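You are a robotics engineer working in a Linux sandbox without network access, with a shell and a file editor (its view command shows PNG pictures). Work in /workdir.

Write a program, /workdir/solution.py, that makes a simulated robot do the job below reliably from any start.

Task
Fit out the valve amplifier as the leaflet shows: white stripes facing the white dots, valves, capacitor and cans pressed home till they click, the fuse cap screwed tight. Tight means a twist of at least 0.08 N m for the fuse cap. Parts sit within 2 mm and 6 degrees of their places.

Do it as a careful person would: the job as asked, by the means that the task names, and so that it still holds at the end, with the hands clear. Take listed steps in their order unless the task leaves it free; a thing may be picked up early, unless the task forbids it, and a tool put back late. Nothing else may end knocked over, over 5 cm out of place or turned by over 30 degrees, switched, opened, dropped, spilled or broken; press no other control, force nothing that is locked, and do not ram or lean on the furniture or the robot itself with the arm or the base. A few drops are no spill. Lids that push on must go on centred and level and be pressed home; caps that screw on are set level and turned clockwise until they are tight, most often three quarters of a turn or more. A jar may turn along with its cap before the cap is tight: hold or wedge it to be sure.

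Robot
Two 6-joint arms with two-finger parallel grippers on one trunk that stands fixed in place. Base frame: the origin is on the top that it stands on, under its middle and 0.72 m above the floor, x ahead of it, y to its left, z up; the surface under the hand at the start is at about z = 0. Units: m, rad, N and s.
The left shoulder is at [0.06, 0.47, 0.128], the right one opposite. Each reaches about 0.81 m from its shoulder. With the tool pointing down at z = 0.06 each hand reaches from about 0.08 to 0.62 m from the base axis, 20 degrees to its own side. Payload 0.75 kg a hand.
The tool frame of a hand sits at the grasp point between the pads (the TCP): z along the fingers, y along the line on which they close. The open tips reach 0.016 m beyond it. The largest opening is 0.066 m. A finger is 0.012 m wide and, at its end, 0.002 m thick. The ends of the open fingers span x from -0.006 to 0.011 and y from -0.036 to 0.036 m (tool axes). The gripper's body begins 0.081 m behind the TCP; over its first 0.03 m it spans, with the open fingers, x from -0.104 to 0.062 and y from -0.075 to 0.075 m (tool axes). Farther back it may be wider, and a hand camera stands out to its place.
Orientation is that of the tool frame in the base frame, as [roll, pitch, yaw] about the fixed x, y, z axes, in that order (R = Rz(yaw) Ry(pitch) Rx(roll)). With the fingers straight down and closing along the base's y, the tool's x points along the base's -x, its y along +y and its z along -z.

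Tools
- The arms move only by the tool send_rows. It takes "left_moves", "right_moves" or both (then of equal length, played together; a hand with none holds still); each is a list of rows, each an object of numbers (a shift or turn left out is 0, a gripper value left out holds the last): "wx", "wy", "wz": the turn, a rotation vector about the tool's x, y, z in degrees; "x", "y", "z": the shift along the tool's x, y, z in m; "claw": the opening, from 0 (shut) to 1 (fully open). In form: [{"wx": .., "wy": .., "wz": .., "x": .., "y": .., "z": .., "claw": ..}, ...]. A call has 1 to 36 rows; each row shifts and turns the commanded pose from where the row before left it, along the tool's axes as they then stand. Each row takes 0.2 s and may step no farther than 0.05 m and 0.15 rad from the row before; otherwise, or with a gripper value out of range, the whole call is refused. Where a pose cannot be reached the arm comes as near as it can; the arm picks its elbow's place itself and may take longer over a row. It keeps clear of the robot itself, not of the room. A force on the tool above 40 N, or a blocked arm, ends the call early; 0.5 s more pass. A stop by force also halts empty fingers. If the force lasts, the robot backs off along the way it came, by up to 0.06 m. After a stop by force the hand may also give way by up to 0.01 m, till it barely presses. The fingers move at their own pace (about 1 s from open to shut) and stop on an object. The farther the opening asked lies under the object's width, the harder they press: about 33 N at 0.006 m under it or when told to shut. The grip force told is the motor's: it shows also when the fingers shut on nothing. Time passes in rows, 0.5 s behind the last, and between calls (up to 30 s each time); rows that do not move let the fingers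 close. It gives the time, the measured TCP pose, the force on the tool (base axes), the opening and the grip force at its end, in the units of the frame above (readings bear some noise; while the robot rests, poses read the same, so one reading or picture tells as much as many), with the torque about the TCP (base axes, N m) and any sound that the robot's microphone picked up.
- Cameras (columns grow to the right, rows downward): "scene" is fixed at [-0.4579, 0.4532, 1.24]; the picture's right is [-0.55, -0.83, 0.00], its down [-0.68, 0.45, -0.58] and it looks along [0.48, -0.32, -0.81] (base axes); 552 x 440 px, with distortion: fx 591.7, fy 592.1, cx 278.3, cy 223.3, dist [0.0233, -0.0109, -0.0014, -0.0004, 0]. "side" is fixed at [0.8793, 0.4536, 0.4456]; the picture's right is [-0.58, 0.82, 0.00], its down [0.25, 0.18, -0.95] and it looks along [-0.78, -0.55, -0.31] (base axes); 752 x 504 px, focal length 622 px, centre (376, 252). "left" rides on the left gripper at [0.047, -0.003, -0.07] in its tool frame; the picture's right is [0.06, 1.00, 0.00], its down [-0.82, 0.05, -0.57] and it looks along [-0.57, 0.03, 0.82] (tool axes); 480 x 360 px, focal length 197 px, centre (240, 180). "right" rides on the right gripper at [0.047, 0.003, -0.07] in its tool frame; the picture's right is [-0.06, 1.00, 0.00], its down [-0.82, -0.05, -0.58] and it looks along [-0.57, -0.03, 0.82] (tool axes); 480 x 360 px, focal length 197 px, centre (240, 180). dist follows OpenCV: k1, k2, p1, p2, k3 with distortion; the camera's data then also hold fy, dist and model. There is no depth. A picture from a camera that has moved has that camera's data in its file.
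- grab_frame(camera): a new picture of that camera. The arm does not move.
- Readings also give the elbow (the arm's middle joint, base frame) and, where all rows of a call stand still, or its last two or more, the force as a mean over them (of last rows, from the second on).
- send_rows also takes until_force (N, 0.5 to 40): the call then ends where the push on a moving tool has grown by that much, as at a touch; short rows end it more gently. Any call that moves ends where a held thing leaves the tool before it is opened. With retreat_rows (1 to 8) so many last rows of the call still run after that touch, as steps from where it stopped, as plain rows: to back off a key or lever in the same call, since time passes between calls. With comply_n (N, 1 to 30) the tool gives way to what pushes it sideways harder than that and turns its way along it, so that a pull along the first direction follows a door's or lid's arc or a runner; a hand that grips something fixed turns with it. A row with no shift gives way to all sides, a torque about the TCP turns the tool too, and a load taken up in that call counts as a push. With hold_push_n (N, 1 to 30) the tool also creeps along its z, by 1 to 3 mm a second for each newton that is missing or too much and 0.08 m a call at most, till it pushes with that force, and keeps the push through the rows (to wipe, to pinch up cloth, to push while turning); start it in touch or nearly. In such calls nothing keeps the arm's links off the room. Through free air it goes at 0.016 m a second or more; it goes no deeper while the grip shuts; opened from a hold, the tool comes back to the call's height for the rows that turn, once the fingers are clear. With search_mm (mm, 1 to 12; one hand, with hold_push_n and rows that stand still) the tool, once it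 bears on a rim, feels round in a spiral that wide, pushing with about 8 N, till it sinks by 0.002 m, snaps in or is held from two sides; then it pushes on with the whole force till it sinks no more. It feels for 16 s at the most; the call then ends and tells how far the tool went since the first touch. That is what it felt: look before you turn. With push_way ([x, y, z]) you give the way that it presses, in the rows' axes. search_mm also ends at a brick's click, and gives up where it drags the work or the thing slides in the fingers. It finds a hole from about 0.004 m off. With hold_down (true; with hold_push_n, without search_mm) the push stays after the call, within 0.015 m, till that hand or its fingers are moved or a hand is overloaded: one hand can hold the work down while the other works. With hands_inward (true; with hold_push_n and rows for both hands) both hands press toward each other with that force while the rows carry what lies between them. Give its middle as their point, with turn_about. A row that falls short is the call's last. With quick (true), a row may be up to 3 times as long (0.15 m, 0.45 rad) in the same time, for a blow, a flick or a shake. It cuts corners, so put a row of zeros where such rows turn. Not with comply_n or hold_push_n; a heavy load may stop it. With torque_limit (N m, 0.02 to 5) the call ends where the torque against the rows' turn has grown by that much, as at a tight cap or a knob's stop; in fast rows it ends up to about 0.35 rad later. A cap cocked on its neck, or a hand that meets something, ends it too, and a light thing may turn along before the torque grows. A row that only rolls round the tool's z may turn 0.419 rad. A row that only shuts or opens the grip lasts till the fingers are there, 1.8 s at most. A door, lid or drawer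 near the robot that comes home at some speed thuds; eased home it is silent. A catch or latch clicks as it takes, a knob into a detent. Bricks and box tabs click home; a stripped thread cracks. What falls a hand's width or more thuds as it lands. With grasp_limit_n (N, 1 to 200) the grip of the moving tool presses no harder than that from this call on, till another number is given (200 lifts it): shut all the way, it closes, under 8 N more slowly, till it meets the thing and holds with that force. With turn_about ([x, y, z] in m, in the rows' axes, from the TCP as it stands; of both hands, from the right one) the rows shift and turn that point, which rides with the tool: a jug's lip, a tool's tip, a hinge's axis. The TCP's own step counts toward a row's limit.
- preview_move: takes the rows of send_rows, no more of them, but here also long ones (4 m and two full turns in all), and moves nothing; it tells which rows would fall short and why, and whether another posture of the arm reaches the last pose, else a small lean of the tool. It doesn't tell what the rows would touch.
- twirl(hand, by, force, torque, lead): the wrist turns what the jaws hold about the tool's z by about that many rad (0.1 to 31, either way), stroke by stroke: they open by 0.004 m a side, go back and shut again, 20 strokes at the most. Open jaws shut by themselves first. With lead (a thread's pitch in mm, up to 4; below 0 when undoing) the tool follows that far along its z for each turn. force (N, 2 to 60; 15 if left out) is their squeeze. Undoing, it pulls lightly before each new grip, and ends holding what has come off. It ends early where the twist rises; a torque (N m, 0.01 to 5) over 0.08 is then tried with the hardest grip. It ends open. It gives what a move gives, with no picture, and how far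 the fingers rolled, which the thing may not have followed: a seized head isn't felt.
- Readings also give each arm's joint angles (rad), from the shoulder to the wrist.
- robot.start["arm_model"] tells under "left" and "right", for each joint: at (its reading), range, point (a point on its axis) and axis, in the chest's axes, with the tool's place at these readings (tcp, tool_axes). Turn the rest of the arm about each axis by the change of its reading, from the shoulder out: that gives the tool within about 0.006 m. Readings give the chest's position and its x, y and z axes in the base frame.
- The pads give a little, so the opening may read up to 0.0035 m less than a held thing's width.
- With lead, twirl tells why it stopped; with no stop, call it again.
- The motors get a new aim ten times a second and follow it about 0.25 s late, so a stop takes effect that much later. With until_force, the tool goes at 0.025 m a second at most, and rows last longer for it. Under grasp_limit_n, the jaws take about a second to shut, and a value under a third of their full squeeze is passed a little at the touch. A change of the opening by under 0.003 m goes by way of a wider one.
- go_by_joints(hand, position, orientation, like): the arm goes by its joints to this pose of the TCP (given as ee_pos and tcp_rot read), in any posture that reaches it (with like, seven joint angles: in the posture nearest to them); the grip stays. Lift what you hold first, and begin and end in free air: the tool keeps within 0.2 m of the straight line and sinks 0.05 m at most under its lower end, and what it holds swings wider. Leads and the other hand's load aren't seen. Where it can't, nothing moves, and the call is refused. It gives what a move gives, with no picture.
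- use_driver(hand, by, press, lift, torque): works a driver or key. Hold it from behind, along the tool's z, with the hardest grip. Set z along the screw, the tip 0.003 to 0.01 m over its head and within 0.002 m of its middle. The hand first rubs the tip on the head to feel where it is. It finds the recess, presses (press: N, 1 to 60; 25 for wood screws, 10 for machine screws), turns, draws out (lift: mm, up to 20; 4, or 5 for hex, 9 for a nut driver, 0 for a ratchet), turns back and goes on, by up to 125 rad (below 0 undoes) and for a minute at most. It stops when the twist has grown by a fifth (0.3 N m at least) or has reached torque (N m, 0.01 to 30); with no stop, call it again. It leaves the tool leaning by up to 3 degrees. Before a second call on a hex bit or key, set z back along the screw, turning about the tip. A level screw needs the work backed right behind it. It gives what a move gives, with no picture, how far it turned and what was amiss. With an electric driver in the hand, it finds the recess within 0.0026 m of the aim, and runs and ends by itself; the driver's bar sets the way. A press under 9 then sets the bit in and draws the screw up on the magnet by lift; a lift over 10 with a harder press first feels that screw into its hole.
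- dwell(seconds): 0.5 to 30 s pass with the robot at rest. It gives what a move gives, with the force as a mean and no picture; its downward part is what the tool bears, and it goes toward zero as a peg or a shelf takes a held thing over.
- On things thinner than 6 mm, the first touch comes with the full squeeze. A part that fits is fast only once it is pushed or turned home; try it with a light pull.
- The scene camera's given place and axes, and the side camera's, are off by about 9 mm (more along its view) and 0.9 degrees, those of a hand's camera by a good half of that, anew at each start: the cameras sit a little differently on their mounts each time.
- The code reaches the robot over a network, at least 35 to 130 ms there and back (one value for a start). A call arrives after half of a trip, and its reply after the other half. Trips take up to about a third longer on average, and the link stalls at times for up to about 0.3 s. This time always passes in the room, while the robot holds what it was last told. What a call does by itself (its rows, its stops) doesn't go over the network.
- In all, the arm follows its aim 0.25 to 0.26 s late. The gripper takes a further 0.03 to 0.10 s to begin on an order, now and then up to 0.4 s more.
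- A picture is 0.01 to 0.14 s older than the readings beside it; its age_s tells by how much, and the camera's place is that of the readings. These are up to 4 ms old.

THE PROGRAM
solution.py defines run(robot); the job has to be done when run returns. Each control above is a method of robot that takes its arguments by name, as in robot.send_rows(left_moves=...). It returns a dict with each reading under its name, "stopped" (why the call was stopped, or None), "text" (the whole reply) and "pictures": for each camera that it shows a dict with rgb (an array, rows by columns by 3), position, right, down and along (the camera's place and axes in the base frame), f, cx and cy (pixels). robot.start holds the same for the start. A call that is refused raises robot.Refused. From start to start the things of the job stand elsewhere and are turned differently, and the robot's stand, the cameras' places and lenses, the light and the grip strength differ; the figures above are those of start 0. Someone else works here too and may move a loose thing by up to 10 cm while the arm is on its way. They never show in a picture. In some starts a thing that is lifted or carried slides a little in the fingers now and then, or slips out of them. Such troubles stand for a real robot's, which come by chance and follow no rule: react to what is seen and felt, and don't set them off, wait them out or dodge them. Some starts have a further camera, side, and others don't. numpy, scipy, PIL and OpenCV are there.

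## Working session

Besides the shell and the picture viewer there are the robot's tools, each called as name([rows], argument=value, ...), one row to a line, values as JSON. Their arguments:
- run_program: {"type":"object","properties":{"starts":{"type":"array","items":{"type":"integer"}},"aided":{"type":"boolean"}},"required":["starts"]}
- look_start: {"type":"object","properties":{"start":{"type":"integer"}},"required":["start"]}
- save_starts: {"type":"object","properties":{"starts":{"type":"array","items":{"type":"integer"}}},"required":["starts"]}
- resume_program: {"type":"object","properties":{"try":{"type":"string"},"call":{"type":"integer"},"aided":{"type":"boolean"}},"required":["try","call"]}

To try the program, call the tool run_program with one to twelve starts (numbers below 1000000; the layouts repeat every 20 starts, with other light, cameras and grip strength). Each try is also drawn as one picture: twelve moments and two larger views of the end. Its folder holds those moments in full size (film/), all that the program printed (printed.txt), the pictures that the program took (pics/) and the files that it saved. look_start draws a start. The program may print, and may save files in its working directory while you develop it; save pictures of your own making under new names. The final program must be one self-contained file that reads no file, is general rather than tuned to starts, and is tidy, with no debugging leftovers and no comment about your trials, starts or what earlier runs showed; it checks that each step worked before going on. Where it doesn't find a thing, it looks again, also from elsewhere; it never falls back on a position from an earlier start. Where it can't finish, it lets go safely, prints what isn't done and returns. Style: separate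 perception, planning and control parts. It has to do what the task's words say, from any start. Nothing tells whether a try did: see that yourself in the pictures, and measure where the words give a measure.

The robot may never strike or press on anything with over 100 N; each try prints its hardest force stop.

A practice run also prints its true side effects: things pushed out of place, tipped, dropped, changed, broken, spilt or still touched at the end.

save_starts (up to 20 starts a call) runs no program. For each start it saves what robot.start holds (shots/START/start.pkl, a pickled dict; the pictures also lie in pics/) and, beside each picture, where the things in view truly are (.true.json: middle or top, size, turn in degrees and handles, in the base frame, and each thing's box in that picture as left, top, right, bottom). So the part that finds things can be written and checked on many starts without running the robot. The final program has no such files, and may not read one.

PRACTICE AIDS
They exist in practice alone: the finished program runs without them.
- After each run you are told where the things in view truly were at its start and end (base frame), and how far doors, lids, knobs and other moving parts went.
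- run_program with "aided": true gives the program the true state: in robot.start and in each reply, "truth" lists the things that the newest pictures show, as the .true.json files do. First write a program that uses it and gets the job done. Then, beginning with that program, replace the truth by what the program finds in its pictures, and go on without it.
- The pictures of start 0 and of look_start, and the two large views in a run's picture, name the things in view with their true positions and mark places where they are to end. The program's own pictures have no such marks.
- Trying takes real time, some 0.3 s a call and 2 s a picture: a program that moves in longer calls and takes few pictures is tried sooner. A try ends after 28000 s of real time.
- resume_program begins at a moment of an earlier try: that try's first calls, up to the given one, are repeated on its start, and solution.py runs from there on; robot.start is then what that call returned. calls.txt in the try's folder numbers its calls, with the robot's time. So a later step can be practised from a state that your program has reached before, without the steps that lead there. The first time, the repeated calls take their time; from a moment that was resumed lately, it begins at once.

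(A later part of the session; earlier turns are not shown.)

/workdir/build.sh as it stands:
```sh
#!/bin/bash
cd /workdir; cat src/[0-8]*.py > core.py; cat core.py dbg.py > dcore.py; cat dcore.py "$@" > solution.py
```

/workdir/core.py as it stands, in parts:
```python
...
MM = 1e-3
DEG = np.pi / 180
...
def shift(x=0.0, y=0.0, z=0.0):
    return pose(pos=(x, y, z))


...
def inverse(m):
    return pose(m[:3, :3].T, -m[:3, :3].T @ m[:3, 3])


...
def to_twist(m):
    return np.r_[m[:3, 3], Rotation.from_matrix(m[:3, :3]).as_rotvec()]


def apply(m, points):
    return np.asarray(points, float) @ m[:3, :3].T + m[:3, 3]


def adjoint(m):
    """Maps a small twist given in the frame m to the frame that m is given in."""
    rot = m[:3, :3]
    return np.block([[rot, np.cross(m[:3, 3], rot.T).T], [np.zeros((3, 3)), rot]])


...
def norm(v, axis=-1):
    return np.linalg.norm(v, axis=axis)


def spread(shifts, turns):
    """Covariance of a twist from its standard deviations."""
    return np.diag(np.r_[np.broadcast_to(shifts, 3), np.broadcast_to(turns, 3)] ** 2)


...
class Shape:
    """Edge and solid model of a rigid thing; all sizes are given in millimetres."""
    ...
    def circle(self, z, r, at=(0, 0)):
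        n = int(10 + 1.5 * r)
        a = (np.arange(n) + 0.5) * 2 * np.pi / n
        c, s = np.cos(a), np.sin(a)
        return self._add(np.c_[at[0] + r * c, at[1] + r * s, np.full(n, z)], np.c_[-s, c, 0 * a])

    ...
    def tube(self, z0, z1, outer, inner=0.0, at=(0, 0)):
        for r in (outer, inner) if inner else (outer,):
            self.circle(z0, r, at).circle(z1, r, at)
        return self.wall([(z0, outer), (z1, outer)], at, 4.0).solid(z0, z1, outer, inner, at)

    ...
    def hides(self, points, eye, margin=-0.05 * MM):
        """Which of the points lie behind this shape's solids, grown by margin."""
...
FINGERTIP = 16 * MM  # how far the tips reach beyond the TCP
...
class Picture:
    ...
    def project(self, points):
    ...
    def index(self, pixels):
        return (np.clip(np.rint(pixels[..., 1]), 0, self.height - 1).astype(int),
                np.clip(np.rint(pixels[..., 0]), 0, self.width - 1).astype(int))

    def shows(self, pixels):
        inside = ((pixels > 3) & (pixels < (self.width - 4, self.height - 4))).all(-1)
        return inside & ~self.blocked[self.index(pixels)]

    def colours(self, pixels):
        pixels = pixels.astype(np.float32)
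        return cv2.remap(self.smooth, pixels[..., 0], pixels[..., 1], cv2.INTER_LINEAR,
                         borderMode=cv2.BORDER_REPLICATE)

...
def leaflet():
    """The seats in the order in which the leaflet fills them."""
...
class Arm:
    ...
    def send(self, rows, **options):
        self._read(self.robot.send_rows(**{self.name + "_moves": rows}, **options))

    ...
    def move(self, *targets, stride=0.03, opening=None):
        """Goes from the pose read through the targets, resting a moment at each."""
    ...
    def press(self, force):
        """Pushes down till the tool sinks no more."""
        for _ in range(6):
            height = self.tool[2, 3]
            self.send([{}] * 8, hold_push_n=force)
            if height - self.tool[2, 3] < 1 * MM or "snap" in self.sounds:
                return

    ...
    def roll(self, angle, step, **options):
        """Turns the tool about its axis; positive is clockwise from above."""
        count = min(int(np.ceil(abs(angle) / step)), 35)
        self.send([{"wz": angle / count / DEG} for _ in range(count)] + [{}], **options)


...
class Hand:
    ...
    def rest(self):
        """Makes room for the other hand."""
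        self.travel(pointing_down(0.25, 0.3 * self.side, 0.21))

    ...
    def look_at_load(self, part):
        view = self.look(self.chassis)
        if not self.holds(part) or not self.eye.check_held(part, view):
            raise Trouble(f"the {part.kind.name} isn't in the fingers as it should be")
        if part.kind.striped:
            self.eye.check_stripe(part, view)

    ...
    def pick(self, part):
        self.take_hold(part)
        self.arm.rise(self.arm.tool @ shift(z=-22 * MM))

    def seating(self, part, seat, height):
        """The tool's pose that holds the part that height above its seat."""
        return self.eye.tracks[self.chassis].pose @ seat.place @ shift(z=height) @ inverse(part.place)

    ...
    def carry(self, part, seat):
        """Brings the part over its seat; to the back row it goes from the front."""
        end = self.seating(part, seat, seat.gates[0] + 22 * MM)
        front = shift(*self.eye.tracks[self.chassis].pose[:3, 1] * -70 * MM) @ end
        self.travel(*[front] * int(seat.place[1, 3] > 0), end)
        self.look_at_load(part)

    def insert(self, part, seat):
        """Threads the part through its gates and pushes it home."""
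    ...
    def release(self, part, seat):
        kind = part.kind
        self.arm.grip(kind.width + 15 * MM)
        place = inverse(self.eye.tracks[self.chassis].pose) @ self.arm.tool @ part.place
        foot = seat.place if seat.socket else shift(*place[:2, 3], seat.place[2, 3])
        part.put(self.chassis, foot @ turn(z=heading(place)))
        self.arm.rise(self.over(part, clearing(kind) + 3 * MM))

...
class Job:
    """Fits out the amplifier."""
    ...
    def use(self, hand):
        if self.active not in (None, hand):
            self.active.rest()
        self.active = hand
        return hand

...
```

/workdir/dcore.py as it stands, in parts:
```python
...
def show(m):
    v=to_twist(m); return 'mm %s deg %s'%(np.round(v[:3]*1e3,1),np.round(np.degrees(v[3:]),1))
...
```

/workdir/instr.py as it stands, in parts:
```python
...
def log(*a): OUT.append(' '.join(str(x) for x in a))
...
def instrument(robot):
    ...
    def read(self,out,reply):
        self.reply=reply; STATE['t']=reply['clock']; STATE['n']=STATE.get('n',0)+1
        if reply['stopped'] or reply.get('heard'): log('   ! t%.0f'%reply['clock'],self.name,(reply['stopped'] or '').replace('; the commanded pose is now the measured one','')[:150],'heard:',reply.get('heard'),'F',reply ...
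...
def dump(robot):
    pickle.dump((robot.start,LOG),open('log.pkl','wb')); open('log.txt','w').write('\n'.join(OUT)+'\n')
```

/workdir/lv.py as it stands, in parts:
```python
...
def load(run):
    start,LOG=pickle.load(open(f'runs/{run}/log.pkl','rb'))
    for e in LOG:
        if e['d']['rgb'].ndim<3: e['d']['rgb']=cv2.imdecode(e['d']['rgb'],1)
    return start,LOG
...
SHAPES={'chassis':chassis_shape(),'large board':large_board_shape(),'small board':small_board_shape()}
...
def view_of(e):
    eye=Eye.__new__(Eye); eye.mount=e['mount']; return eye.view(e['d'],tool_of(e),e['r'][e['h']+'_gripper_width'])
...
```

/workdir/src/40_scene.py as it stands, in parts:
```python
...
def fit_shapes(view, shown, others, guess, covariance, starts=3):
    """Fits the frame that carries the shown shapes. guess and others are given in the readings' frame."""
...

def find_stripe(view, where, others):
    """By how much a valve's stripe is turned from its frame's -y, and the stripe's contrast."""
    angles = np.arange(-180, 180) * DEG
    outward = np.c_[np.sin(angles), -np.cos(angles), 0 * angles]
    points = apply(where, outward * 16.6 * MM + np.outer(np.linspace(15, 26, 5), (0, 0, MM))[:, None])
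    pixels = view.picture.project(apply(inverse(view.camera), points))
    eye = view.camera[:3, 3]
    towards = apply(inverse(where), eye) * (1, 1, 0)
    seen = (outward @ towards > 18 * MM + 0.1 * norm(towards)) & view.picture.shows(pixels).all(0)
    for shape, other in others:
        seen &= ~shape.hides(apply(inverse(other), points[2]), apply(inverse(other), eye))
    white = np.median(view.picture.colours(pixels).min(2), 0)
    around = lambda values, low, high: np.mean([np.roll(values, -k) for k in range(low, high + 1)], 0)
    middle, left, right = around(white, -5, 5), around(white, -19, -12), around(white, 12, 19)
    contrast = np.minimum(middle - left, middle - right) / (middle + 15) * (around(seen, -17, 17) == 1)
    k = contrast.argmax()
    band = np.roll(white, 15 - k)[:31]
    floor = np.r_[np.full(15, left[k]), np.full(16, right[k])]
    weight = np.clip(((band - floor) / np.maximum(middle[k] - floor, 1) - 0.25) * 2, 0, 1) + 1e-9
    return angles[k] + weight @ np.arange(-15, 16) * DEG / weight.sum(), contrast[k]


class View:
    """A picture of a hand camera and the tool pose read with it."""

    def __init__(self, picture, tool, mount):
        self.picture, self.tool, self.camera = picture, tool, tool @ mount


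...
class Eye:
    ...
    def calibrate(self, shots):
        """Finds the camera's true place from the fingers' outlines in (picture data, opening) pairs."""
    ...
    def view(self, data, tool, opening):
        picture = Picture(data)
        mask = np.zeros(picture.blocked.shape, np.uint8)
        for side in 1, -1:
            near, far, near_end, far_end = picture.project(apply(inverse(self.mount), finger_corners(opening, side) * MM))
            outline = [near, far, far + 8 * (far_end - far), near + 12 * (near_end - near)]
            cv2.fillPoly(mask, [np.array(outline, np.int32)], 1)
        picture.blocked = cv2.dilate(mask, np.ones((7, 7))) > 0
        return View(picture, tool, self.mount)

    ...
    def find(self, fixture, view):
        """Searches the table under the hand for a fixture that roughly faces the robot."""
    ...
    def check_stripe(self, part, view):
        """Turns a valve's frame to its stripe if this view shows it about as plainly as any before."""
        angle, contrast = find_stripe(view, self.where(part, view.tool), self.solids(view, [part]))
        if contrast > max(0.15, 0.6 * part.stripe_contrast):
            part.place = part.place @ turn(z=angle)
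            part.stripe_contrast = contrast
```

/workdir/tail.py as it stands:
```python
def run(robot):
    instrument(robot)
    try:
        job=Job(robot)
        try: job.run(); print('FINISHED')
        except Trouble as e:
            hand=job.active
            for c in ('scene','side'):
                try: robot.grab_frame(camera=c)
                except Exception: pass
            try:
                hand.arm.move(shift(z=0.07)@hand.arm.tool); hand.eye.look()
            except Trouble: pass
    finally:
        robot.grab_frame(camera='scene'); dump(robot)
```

```bash
cd /workdir && python3 - <<'E'
s=open('src/40_scene.py').read()
a=s.index('def find_stripe'); b=s.index('class View')
s=s[:a]+'''def find_stripe(view, where, others):
    """By how much a valve's stripe is turned from its frame's -y, and how plainly its two edges show."""
    angles = np.arange(-180, 180) * DEG
    outward = np.c_[np.sin(angles), -np.cos(angles), 0 * angles]
    rings = (15.8, 30.5), (16.5, 30.5), (17, 29), (17, 26), (17, 23)  # over the base's rim and down its wall
    points = apply(where, [(outward * r + (0, 0, z)) * MM for r, z in rings])
    pixels = view.picture.project(apply(inverse(view.camera), points))
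    eye = view.camera[:3, 3]
    towards = apply(inverse(where), eye) * (1, 1, 0)
    seen = (outward @ towards > 18 * MM + 0.1 * norm(towards)) & view.picture.shows(pixels).all(0)
    for shape, other in others:
        seen &= ~shape.hides(apply(inverse(other), points[2]), apply(inverse(other), eye))
    around = lambda values, low, high: np.mean([np.roll(values, -k) for k in range(low, high + 1)], 0)
    white = np.log(view.picture.colours(pixels).min(2) + 15).mean(0)
    step = around(white, 1, 5) - around(white, -5, -1)
    up, down = np.maximum(np.roll(step, 12), 0), np.maximum(-np.roll(step, -12), 0)
    contrast = np.sqrt(up * down) * (around(seen, -17, 17) == 1)
    k = contrast.argmax()
    weight = np.maximum(np.roll(up + down, 6 - k)[:13] - 0.6 * (up + down)[k], 1e-9)
    return angles[k] + weight @ np.arange(-6, 7) * DEG / weight.sum(), contrast[k]


'''+s[b:]
s=s.replace('''        if contrast > max(0.15, 0.6 * part.stripe_contrast):''','''        if contrast > 0.19:''')
open('src/40_scene.py','w').write(s)
E
cat > exp7.py <<'E'
def run(robot):
    instrument(robot)
    try:
        job=Job(robot); job.left.rest(); hand=job.use(job.right); arm=hand.arm; hand.calibrate(); hand.find(job.chassis); hand.find(hand.board)
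        def tell(tag,part):
            r=arm.reply; C=hand.eye.tracks[job.chassis].pose
            log('  ..',tag,show(inverse(C@seat.place)@arm.tool@part.place),'F',r['right_wrist_force'],'heard',r.get('heard'))
        def truth():
            tr=robot.grab_frame(camera='right')['truth']; log('  truth',[(t['name'][:3],t['centre'],t['tilt'],t['foot_top_z']) for t in tr if t['centre'][2]>0.07 and 'leaf' not in t['name']])
        def wiggle(part,axis,n,tag):
            C=hand.eye.tracks[job.chassis].pose; d=arm.tool[:3,:3].T@C[:3,axis]*(1.5*MM)
            for k in range(n):
                arm.sounds.clear(); arm.send([dict(x=d[0],y=d[1],z=d[2])]); tell(tag+' %d'%k,part)
                if 'pop' in arm.sounds: break
            truth(); arm.move(hand.seating(part,seat,0)); tell('back',part); arm.send([{}]*5); tell('wait',part); truth()
            arm.sounds.clear(); arm.press(4); tell('press 4',part); arm.sounds.clear(); arm.press(12); tell('press 12',part); truth()
        for k in (7,10):
            seat=leaflet()[k]; part=next(p for p in hand.board.parts if p.kind is seat.kind)
            hand.pick(part); hand.carry(part,seat); hand.insert(part,seat); hand.look_at_load(part); tell('seated',part); truth()
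            wiggle(part,0,9,'u'); wiggle(part,1,7,'v'); wiggle(part,2,9,'z')
            hand.release(part,seat)
        hand.rest(); print('FINISHED')
    except Trouble as e: pass
    finally: dump(robot)
E
./build.sh instr.py exp7.py && python3 -c "import solution"
```

```text
(no output)
```

run_program(starts=[11], aided=true)

```text
start 11: the program ran to its end; ended at 185 s after 159 calls; force stops 0; side effects: none; picture: runs/014_start11/film.png
truly, at the start (base frame, m): amplifier chassis middle [0.256, -0.002, 0.058], turned -85.0 degrees; ceramic fuse middle [0.189, 0.254, 0.025], turned -94.0 degrees; rectifier valve middle [0.331, 0.324, 0.059], turned -54.0 degrees; output valve middle [0.325, 0.244, 0.056], turned -149.0 degrees; output valve middle [0.263, 0.329, 0.056], turned -69.0 degrees; smoothing capacitor middle [0.257, 0.249, 0.038], turned -94.0 degrees; fuse cap middle [0.195, 0.334, 0.022], turned -94.0 degrees; preamp valve middle [0.204, -0.244, 0.037], turned -99.0 degrees; preamp valve middle [0.269, -0.255, 0.037], turned -99.0 degrees; preamp valve middle [0.334, -0.266, 0.037], turned -99.0 degrees; screening can middle [0.193, -0.311, 0.041], turned -99.0 degrees; screening can middle [0.258, -0.322, 0.041], turned -99.0 degrees; screening can middle [0.323, -0.333, 0.041], turned -99.0 degrees; small valve board middle [0.263, -0.288, 0.009], turned -99.0 degrees; large valve board middle [0.26, 0.289, 0.012], turned -94.0 degrees; amplifier leaflet middle [0.499, -0.456, 0.133], turned -92.0 degrees
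truly, at the end (base frame, m): amplifier chassis middle [0.256, -0.002, 0.058], turned -85.0 degrees; ceramic fuse middle [0.189, 0.254, 0.025], turned -94.0 degrees; rectifier valve middle [0.331, 0.324, 0.059], turned -54.0 degrees; output valve middle [0.325, 0.244, 0.056], turned -149.0 degrees; output valve middle [0.263, 0.329, 0.056], turned -69.0 degrees; smoothing capacitor middle [0.257, 0.249, 0.038], turned -94.0 degrees; fuse cap middle [0.195, 0.334, 0.022], turned -94.0 degrees; preamp valve middle [0.223, -0.061, 0.086], turned -73.0 degrees; preamp valve middle [0.268, -0.256, 0.037], turned -99.0 degrees; preamp valve middle [0.333, -0.266, 0.037], turned -99.0 degrees; screening can middle [0.223, -0.061, 0.088], turned -83.0 degrees; screening can middle [0.258, -0.323, 0.041], turned -99.0 degrees; screening can middle [0.323, -0.333, 0.041], turned -99.0 degrees; large valve board middle [0.26, 0.289, 0.012], turned -94.0 degrees; small valve board middle [0.263, -0.29, 0.009], turned -99.0 degrees; amplifier leaflet middle [0.499, -0.456, 0.133], turned -92.0 degrees
FINISHED
```

```bash
cd /workdir && grep -E "\.\.|truth|!|==" runs/014_start11/log.txt | cut -c1-170
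```

```text
== t22 right take_hold preamp valve
== t38 right carry middle preamp valve
== t42 right insert middle preamp valve
   ! t48 right stopped in row 8 (right hand): it sank and bears again, or is held from two sides heard: snap F [-1.7, -3.1, -3.6] Tz -0.03 w 19.6 p [0.222, -0.0601, 0.106
  .. seated mm [-0.1 -0.4  0.4] deg [-0.6  0.1 -0.2] F [-1.7, -3.1, -3.6] heard snap
  truth [('pre', [0.223, -0.061, 0.086], 0, [0.059, 0.112])]
  .. u 0 mm [-0.1 -0.4  0.4] deg [-0.6  0.1 -0.2] F [0.3, 0.1, -1.4] heard None
  .. u 1 mm [-0.1 -0.4  0.4] deg [-0.6  0.1 -0.2] F [3.3, 8.4, 4.0] heard None
  .. u 2 mm [-0.1 -0.4  0.4] deg [-0.5  0.2 -0.2] F [3.6, 10.4, 3.0] heard None
  .. u 3 mm [-0.1 -0.3  0.4] deg [-0.3  0.3 -0.2] F [5.0, 13.0, 2.2] heard None
  .. u 4 mm [-0.2 -0.3  0.4] deg [-0.3  0.6 -0.1] F [5.1, 15.1, 3.4] heard None
  .. u 5 mm [-0.3 -0.1  0.4] deg [-0.2  0.9 -0.1] F [6.1, 19.0, 1.9] heard None
  .. u 6 mm [-0.4 -0.1  0.3] deg [-0.1  1.1 -0.1] F [7.5, 20.8, 1.4] heard None
  .. u 7 mm [-0.4  0.   0.4] deg [ 0.1  1.3 -0.1] F [7.5, 23.0, 1.2] heard None
  .. u 8 mm [-0.5  0.1  0.4] deg [ 0.2  1.5 -0.2] F [8.8, 26.6, -0.8] heard None
  truth [('pre', [0.223, -0.061, 0.086], 0, [0.059, 0.112])]
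   ! t57 right  heard: pop F [0.9, 8.9, -3.4] Tz -0.02 w 19.7 p [0.2201, -0.0628, 0.1086]
  .. back mm [ 1.9 -2.3  2.8] deg [-0.3  0.8  0.4] F [0.9, 8.9, -3.4] heard pop
  .. wait mm [ 1.9 -2.4  3. ] deg [-0.3  0.8  0.4] F [0.3, 8.7, -1.3] heard None
  truth [('pre', [0.222, -0.063, 0.088], 4, [0.061, 0.116])]
   ! t61 right  heard: snap F [2.6, 11.7, 8.3] Tz 0.04 w 19.7 p [0.2204, -0.0622, 0.1066]
  .. press 4 mm [ 1.3 -1.8  0.8] deg [-0.1  0.9  0.6] F [2.6, 11.7, 8.3] heard snap
  .. press 12 mm [ 0.7 -1.5  0.3] deg [0.  1.2 1. ] F [1.8, 9.1, 13.4] heard None
  truth [('pre', [0.222, -0.062, 0.086], 4, [0.058, 0.113])]
  .. v 0 mm [ 0.7 -1.5  0.3] deg [-0.   1.3  1.2] F [0.2, 5.1, 11.8] heard None
  .. v 1 mm [ 0.6 -1.4  0.3] deg [-0.   1.3  1.3] F [-0.8, 5.7, 11.1] heard None
  .. v 2 mm [ 0.7 -1.5  0.4] deg [-0.   1.3  1.4] F [-2.7, 3.2, 12.4] heard None
  .. v 3 mm [ 0.5 -1.3  0.4] deg [-0.   1.3  1.4] F [-1.7, 4.7, 13.6] heard None
  .. v 4 mm [ 0.3 -1.   0.3] deg [-0.   1.3  1.4] F [-3.8, 1.9, 13.2] heard None
  .. v 5 mm [ 0.2 -1.  -0. ] deg [-0.1  1.3  1.5] F [-4.0, 1.2, 13.1] heard None
  .. v 6 mm [-0.  -0.7 -0. ] deg [-0.2  1.1  1.5] F [-4.6, 1.8, 12.6] heard None
  truth [('pre', [0.223, -0.061, 0.086], 2, [0.059, 0.113])]
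  .. back mm [ 0.  -0.3 -0.2] deg [-0.4  0.1  0.9] F [-6.1, -1.1, 11.8] heard None
  .. wait mm [ 0.1 -0.3 -0.2] deg [-0.4  0.   0.7] F [-4.8, -0.6, 12.2] heard None
  truth [('pre', [0.223, -0.061, 0.086], 0, [0.059, 0.112])]
  .. press 4 mm [ 0.1 -0.2 -0.2] deg [-0.5 -0.   0.3] F [-3.8, 2.4, 6.2] heard None
  .. press 12 mm [ 0.1 -0.2 -0.3] deg [-0.5 -0.   0.2] F [-3.4, 2.8, 12.5] heard None
  truth [('pre', [0.223, -0.061, 0.086], 0, [0.059, 0.112])]
  .. z 0 mm [ 0.2 -0.2 -0.3] deg [-0.5 -0.1  0.2] F [-4.6, -0.8, 8.0] heard None
  .. z 1 mm [ 0.2 -0.2 -0.3] deg [-0.5 -0.1  0.1] F [-4.4, 3.0, 7.2] heard None
  .. z 2 mm [ 0.2 -0.2 -0.2] deg [-0.5 -0.1  0.1] F [-4.7, 2.8, 3.1] heard None
  .. z 3 mm [ 0.3 -0.2 -0.2] deg [-0.4 -0.2  0.1] F [-3.4, 4.2, 1.0] heard None
  .. z 4 mm [ 0.4 -0.3 -0.2] deg [-0.6 -0.4  0.1] F [-3.3, 5.4, -0.7] heard None
  .. z 5 mm [ 0.4 -0.3 -0.2] deg [-0.5 -0.4  0. ] F [-2.9, 5.4, -3.6] heard None
  .. z 6 mm [ 0.5 -0.3 -0.2] deg [-0.5 -0.5  0. ] F [-3.1, 7.0, -5.4] heard None
  .. z 7 mm [ 0.5 -0.4 -0.1] deg [-0.6 -0.5  0. ] F [-3.2, 5.8, -7.1] heard None
   ! t83 right  heard: pop F [-2.2, 7.3, -4.1] Tz -0.03 w 19.7 p [0.2225, -0.0608, 0.1069]
  .. z 8 mm [ 1.4 -0.1  1.1] deg [-0.6 -0.9 -0.1] F [-2.2, 7.3, -4.1] heard pop
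  truth [('pre', [0.223, -0.062, 0.087], 0, [0.061, 0.114])]
   ! t84 right  heard: snap F [0.2, 13.8, 3.2] Tz -0.01 w 19.7 p [0.2218, -0.0601, 0.1059]
  .. back mm [ 0.4 -0.6  0.1] deg [-0.6 -0.5  0. ] F [0.2, 13.8, 3.2] heard snap
  .. wait mm [ 0.4 -0.5 -0. ] deg [-0.5 -0.5  0.2] F [1.2, 13.5, 1.5] heard None
  truth [('pre', [0.223, -0.061, 0.086], 0, [0.059, 0.112])]
  .. press 4 mm [ 0.3 -0.4 -0. ] deg [-0.2 -0.2  0.1] F [0.4, 11.0, 8.1] heard None
  .. press 12 mm [-0.  -0.3 -0.1] deg [-0.1  0.3  0.3] F [-2.4, 6.2, 13.9] heard None
  truth [('pre', [0.223, -0.061, 0.086], 0, [0.059, 0.112])]
== t90 right release middle preamp valve
== t94 right take_hold can
== t107 right carry middle can
== t110 right insert middle can
   ! t132 right stopped in row 8 (right hand): it sank and bears again, or is held from two sides heard: snap F [2.1, 5.0, 6.1] Tz 0.01 w 29.7 p [0.2207, -0.0604, 0.114]
  .. seated mm [-0.1 -0.  -0. ] deg [-0.2  0.4  0.3] F [2.1, 5.0, 6.1] heard snap
  truth [('pre', [0.223, -0.061, 0.086], 0, [0.059, 0.112]), ('scr', [0.223, -0.061, 0.088], 0, [0.056, 0.119])]
  .. u 0 mm [-0.3  0.1 -0. ] deg [-0.1  0.6  0.3] F [3.0, 6.4, 5.3] heard None
  .. u 1 mm [-0.3  0.1 -0.1] deg [-0.   0.7  0.3] F [3.3, 9.4, 4.9] heard None
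  .. u 2 mm [-0.3  0.3 -0.1] deg [0.1 0.9 0.3] F [4.4, 11.3, 3.6] heard None
  .. u 3 mm [-0.7  0.4 -0.2] deg [0.3 1.4 0.3] F [5.3, 15.0, 3.3] heard None
  .. u 4 mm [-0.9  0.6 -0.2] deg [0.4 1.5 0.3] F [6.0, 18.1, 2.5] heard None
  .. u 5 mm [-1.   0.7 -0.3] deg [0.6 1.9 0.2] F [7.8, 21.3, 0.9] heard None
  .. u 6 mm [-1.2  0.7 -0.3] deg [0.6 2.1 0.3] F [7.2, 23.5, 1.2] heard None
  .. u 7 mm [-1.2  0.9 -0.3] deg [0.7 2.2 0.3] F [7.7, 25.2, 0.2] heard None
  .. u 8 mm [-1.3  1.  -0.3] deg [0.8 2.5 0.3] F [9.3, 27.3, 0.3] heard None
  truth [('pre', [0.223, -0.061, 0.086], 0, [0.059, 0.112]), ('scr', [0.223, -0.061, 0.088], 0, [0.056, 0.119])]
   ! t141 right  heard: pop F [1.3, 10.4, -6.5] Tz -0.05 w 29.9 p [0.2196, -0.0631, 0.1182]
  .. back mm [ 1.8 -1.3  4.2] deg [-0.1  1.   0.4] F [1.3, 10.4, -6.5] heard pop
  .. wait mm [ 1.8 -1.4  4.6] deg [-0.1  1.   0.4] F [1.7, 10.7, -2.2] heard None
  truth [('pre', [0.223, -0.061, 0.086], 0, [0.059, 0.112]), ('scr', [0.222, -0.063, 0.092], 3, [0.06, 0.125])]
   ! t149 right  heard: snap F [4.0, 12.5, 6.8] Tz 0.02 w 29.9 p [0.2194, -0.0629, 0.1146]
  .. press 4 mm [ 1.7 -1.3  0.6] deg [-0.   1.1  0.5] F [4.0, 12.5, 6.8] heard snap
  .. press 12 mm [ 1.  -0.9  0.1] deg [0.2 1.5 0.5] F [2.8, 10.6, 14.0] heard None
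  truth [('pre', [0.223, -0.061, 0.086], 0, [0.059, 0.112]), ('scr', [0.223, -0.062, 0.088], 2, [0.056, 0.12])]
  .. v 0 mm [ 1.  -0.9  0.1] deg [0.2 1.5 0.5] F [-0.5, 7.2, 12.4] heard None
  .. v 1 mm [ 1.  -0.9  0.1] deg [0.2 1.4 0.6] F [-2.6, 4.1, 12.3] heard None
  .. v 2 mm [ 0.8 -0.6  0. ] deg [0.2 1.4 0.6] F [-2.0, 4.9, 12.1] heard None
  .. v 3 mm [ 0.4 -0.4 -0.2] deg [0.1 1.3 0.7] F [-2.0, 2.3, 11.2] heard None
  .. v 4 mm [ 0.5 -0.6 -0.2] deg [-0.   1.2  0.8] F [-3.3, 2.5, 12.0] heard None
  .. v 5 mm [ 0.3 -0.6 -0.3] deg [-0.1  1.2  0.8] F [-4.0, 1.6, 13.4] heard None
  .. v 6 mm [ 0.3 -0.6 -0.3] deg [-0.3  1.1  0.9] F [-4.0, -0.9, 13.3] heard None
  truth [('pre', [0.223, -0.061, 0.086], 0, [0.059, 0.112]), ('scr', [0.223, -0.061, 0.088], 1, [0.056, 0.12])]
  .. back mm [ 0.4 -0.4 -0.8] deg [-0.5  0.   0.8] F [-5.3, 0.6, 12.1] heard None
  .. wait mm [ 0.4 -0.4 -0.8] deg [-0.5 -0.   0.7] F [-3.9, 0.7, 12.5] heard None
  truth [('pre', [0.223, -0.061, 0.086], 0, [0.059, 0.112]), ('scr', [0.223, -0.061, 0.088], 0, [0.056, 0.119])]
  .. press 4 mm [ 0.6 -0.4 -0.8] deg [-0.6 -0.4  0.8] F [-3.5, 2.9, 8.1] heard None
  .. press 12 mm [ 0.6 -0.4 -0.9] deg [-0.6 -0.4  0.8] F [-3.3, 3.1, 11.7] heard None
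  truth [('pre', [0.223, -0.061, 0.086], 0, [0.059, 0.112]), ('scr', [0.223, -0.061, 0.088], 0, [0.056, 0.119])]
  .. z 0 mm [ 0.6 -0.4 -0.8] deg [-0.6 -0.4  0.8] F [-3.7, 2.4, 9.5] heard None
  .. z 1 mm [ 0.6 -0.4 -0.8] deg [-0.6 -0.4  0.8] F [-3.4, 3.0, 7.1] heard None
  .. z 2 mm [ 0.7 -0.4 -0.9] deg [-0.7 -0.6  0.7] F [-4.9, 1.1, 2.6] heard None
  .. z 3 mm [ 0.7 -0.4 -0.9] deg [-0.7 -0.6  0.7] F [-3.1, 4.4, 2.4] heard None
  .. z 4 mm [ 0.9 -0.5 -0.8] deg [-0.7 -0.7  0.7] F [-3.8, 4.1, -0.9] heard None
  .. z 5 mm [ 1.  -0.6 -0.8] deg [-0.8 -0.9  0.7] F [-3.5, 2.4, -2.7] heard None
  .. z 6 mm [ 1.1 -0.6 -0.8] deg [-0.9 -1.   0.5] F [-2.9, 4.1, -4.5] heard None
   ! t171 right  heard: pop F [-4.6, 3.6, -4.9] Tz -0.03 w 30.3 p [0.2209, -0.0609, 0.1137]
  .. z 7 mm [ 2.1 -0.6 -0.2] deg [-1.  -1.3  0.4] F [-4.6, 3.6, -4.9] heard pop
  truth [('pre', [0.223, -0.061, 0.086], 0, [0.059, 0.112]), ('scr', [0.223, -0.062, 0.088], 0, [0.057, 0.12])]
   ! t172 right  heard: snap F [0.3, 12.3, 4.5] Tz 0.03 w 30.3 p [0.2208, -0.0606, 0.1133]
  .. back mm [ 1.2 -0.2 -0.7] deg [-0.5 -0.6  0.4] F [0.3, 12.3, 4.5] heard snap
  .. wait mm [ 1.2 -0.1 -0.7] deg [-0.4 -0.7  0.4] F [0.4, 12.3, 3.1] heard None
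  truth [('pre', [0.223, -0.061, 0.086], 0, [0.059, 0.112]), ('scr', [0.223, -0.061, 0.088], 0, [0.056, 0.119])]
  .. press 4 mm [ 0.8  0.  -0.9] deg [-0.2 -0.4  0.5] F [0.1, 9.5, 6.9] heard None
  .. press 12 mm [ 0.4  0.2 -1.1] deg [-0.   0.2  0.4] F [-1.9, 5.3, 14.0] heard None
  truth [('pre', [0.223, -0.061, 0.086], 0, [0.059, 0.112]), ('scr', [0.223, -0.061, 0.088], 0, [0.056, 0.119])]
== t178 right release middle can
```

```bash
cd /workdir && grep -B1 "fuse held" runs/013_start6/log.txt runs/013_start12/log.txt | cut -c1-140 && python3 lv.py 013_start6 35 36 37 -s 4 --crop 195 150 285 250 -o v/a1.png && python3 lv.py 013_start12 38 39 40 -s 4 --crop 195 150 285 250 -o v/a2.png && python3 -c "
import cv2,numpy as np
cv2.imwrite('v/a.png',np.vstack([cv2.imread('v/a1.png'),cv2.imread('v/a2.png')]))"
```

```text
runs/013_start6/log.txt-  [38] t252 chassis 0.73/531 mm [0.3 1.3 1.4] deg [ 0.2 -0.1 -0.2]
runs/013_start6/log.txt:      fuse held 0.84/8 mm [-0.1  0.1 -0.6] deg [0.8 0.  0. ]
--
runs/013_start6/log.txt-  [39] t255 chassis 0.67/381 mm [0.3 0.1 0.5] deg [ 0.1 -0.2 -0.1]
runs/013_start6/log.txt:      fuse held 0.92/9 mm [-0.  -0.  -0.2] deg [ 0.1 -0.   0. ]
--
runs/013_start6/log.txt-  [40] t264 chassis 0.58/182 mm [-0.2 -0.8 -0.4] deg [ 0.1  0.  -0.2]
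runs/013_start6/log.txt:      fuse held 0.64/3 mm [ 0.  -0.1 -0.1] deg [ 0.  0. -0.]
runs/013_start6/log.txt:      fuse held 0.73/5 mm [-0.   2.8  3.1] deg [-1.6  0.  -0. ]
--
runs/013_start12/log.txt-  [38] t266 chassis 0.74/683 mm [ 0.6  2.1 -0.7] deg [ 0.1 -0.2 -0. ]
runs/013_start12/log.txt:      fuse held 0.82/11 mm [-0.1  0.9  0.2] deg [0.8 0.  0. ]
--
runs/013_start12/log.txt-  [39] t268 chassis 0.72/549 mm [0.6 2.3 0.1] deg [ 0.2 -0.   0.2]
runs/013_start12/log.txt:      fuse held 1.00/10 mm [-0.  -0.  -0.2] deg [0.3 0.  0. ]
--
runs/013_start12/log.txt-  [40] t290 chassis 0.65/315 mm [ 0.3  1.7 -0.2] deg [-0.   0.1  0.1]
runs/013_start12/log.txt:      fuse held 1.00/1 mm [ 0.  -0.2 -0.2] deg [0. 0. 0.]
```

View /workdir/v/a.png

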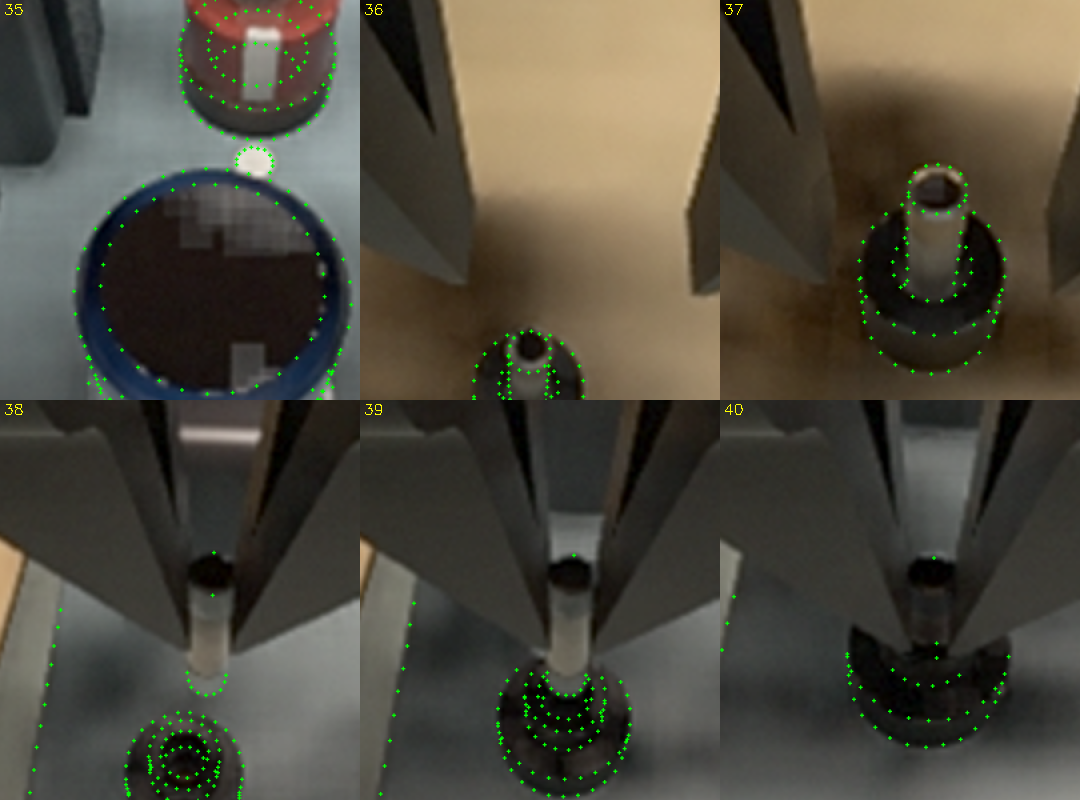

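```bash
cd /workdir && sed -i 's/picture.blocked = cv2.dilate(mask, np.ones((7, 7))) > 0/picture.blocked = cv2.dilate(mask, np.ones((7, 7) if opening > 10 * MM else (1, 1))) > 0/' src/40_scene.py && ./build.sh instr.py tail.py && cat > fu.py <<'E'
from lv import *
import glob,os
E=[]
for d in sorted(glob.glob('runs/01[23]_start*')):
    start,LOG=load(os.path.basename(d))
    E+=[e for e in LOG if e.get('kind')=='fuse' and e['held'] and (inverse(e['track'])@e['part'])[2,3]>0.078]
V=[view_of(e) for e in E]; print(len(V))
def run_(shape):
    out=[]
    for e,v in zip(E,V):
        where=e['part']; lever=adjoint(inverse(where)@v.tool@shift(z=FINGERTIP-5*MM)); cov=spread([1.2*MM,.5*MM,1.5*MM],[.7*DEG,2*DEG,0])
        f=fit_shapes(v,[(shape,np.eye(4))],[(SHAPES['chassis'],e['track'])],where,lever@cov@lever.T,1); out.append([f.support,f.count,*to_twist(inverse(where)@f.pose)[:3]*1e3])
    return np.array(out)
for lo,hi in ((None,None),(4,28),(5,27),(6,26),(7,25),(8,24)):
    s=Shape().tube(0,32.3,3)
    if lo: s.circle(lo,3).circle(hi,3)
    o=run_(s); print(lo,hi,np.round(o.mean(0),2),np.round(o.std(0),2),o[:,0].min().round(2))
E
python3 fu.py
```

```text
18
None None [ 0.84 20.78 -0.04  0.06 -0.1 ] [0.06 3.1  0.07 0.04 0.07] 0.73
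4 28 [ 6.80e-01  3.15e+01 -3.00e-02 -1.10e-01 -2.10e-01] [0.06 4.44 0.11 0.39 0.41] 0.55
5 27 [ 0.7  31.33 -0.06  0.09 -0.11] [0.07 4.46 0.08 0.08 0.09] 0.58
6 26 [ 0.74 31.   -0.05  0.09 -0.13] [0.07 4.36 0.07 0.08 0.18] 0.6
7 25 [ 0.74 31.17 -0.05  0.09 -0.1 ] [0.05 4.57 0.08 0.09 0.09] 0.65
8 24 [ 0.77 30.56 -0.05  0.06 -0.09] [0.05 4.13 0.08 0.06 0.08] 0.68
```

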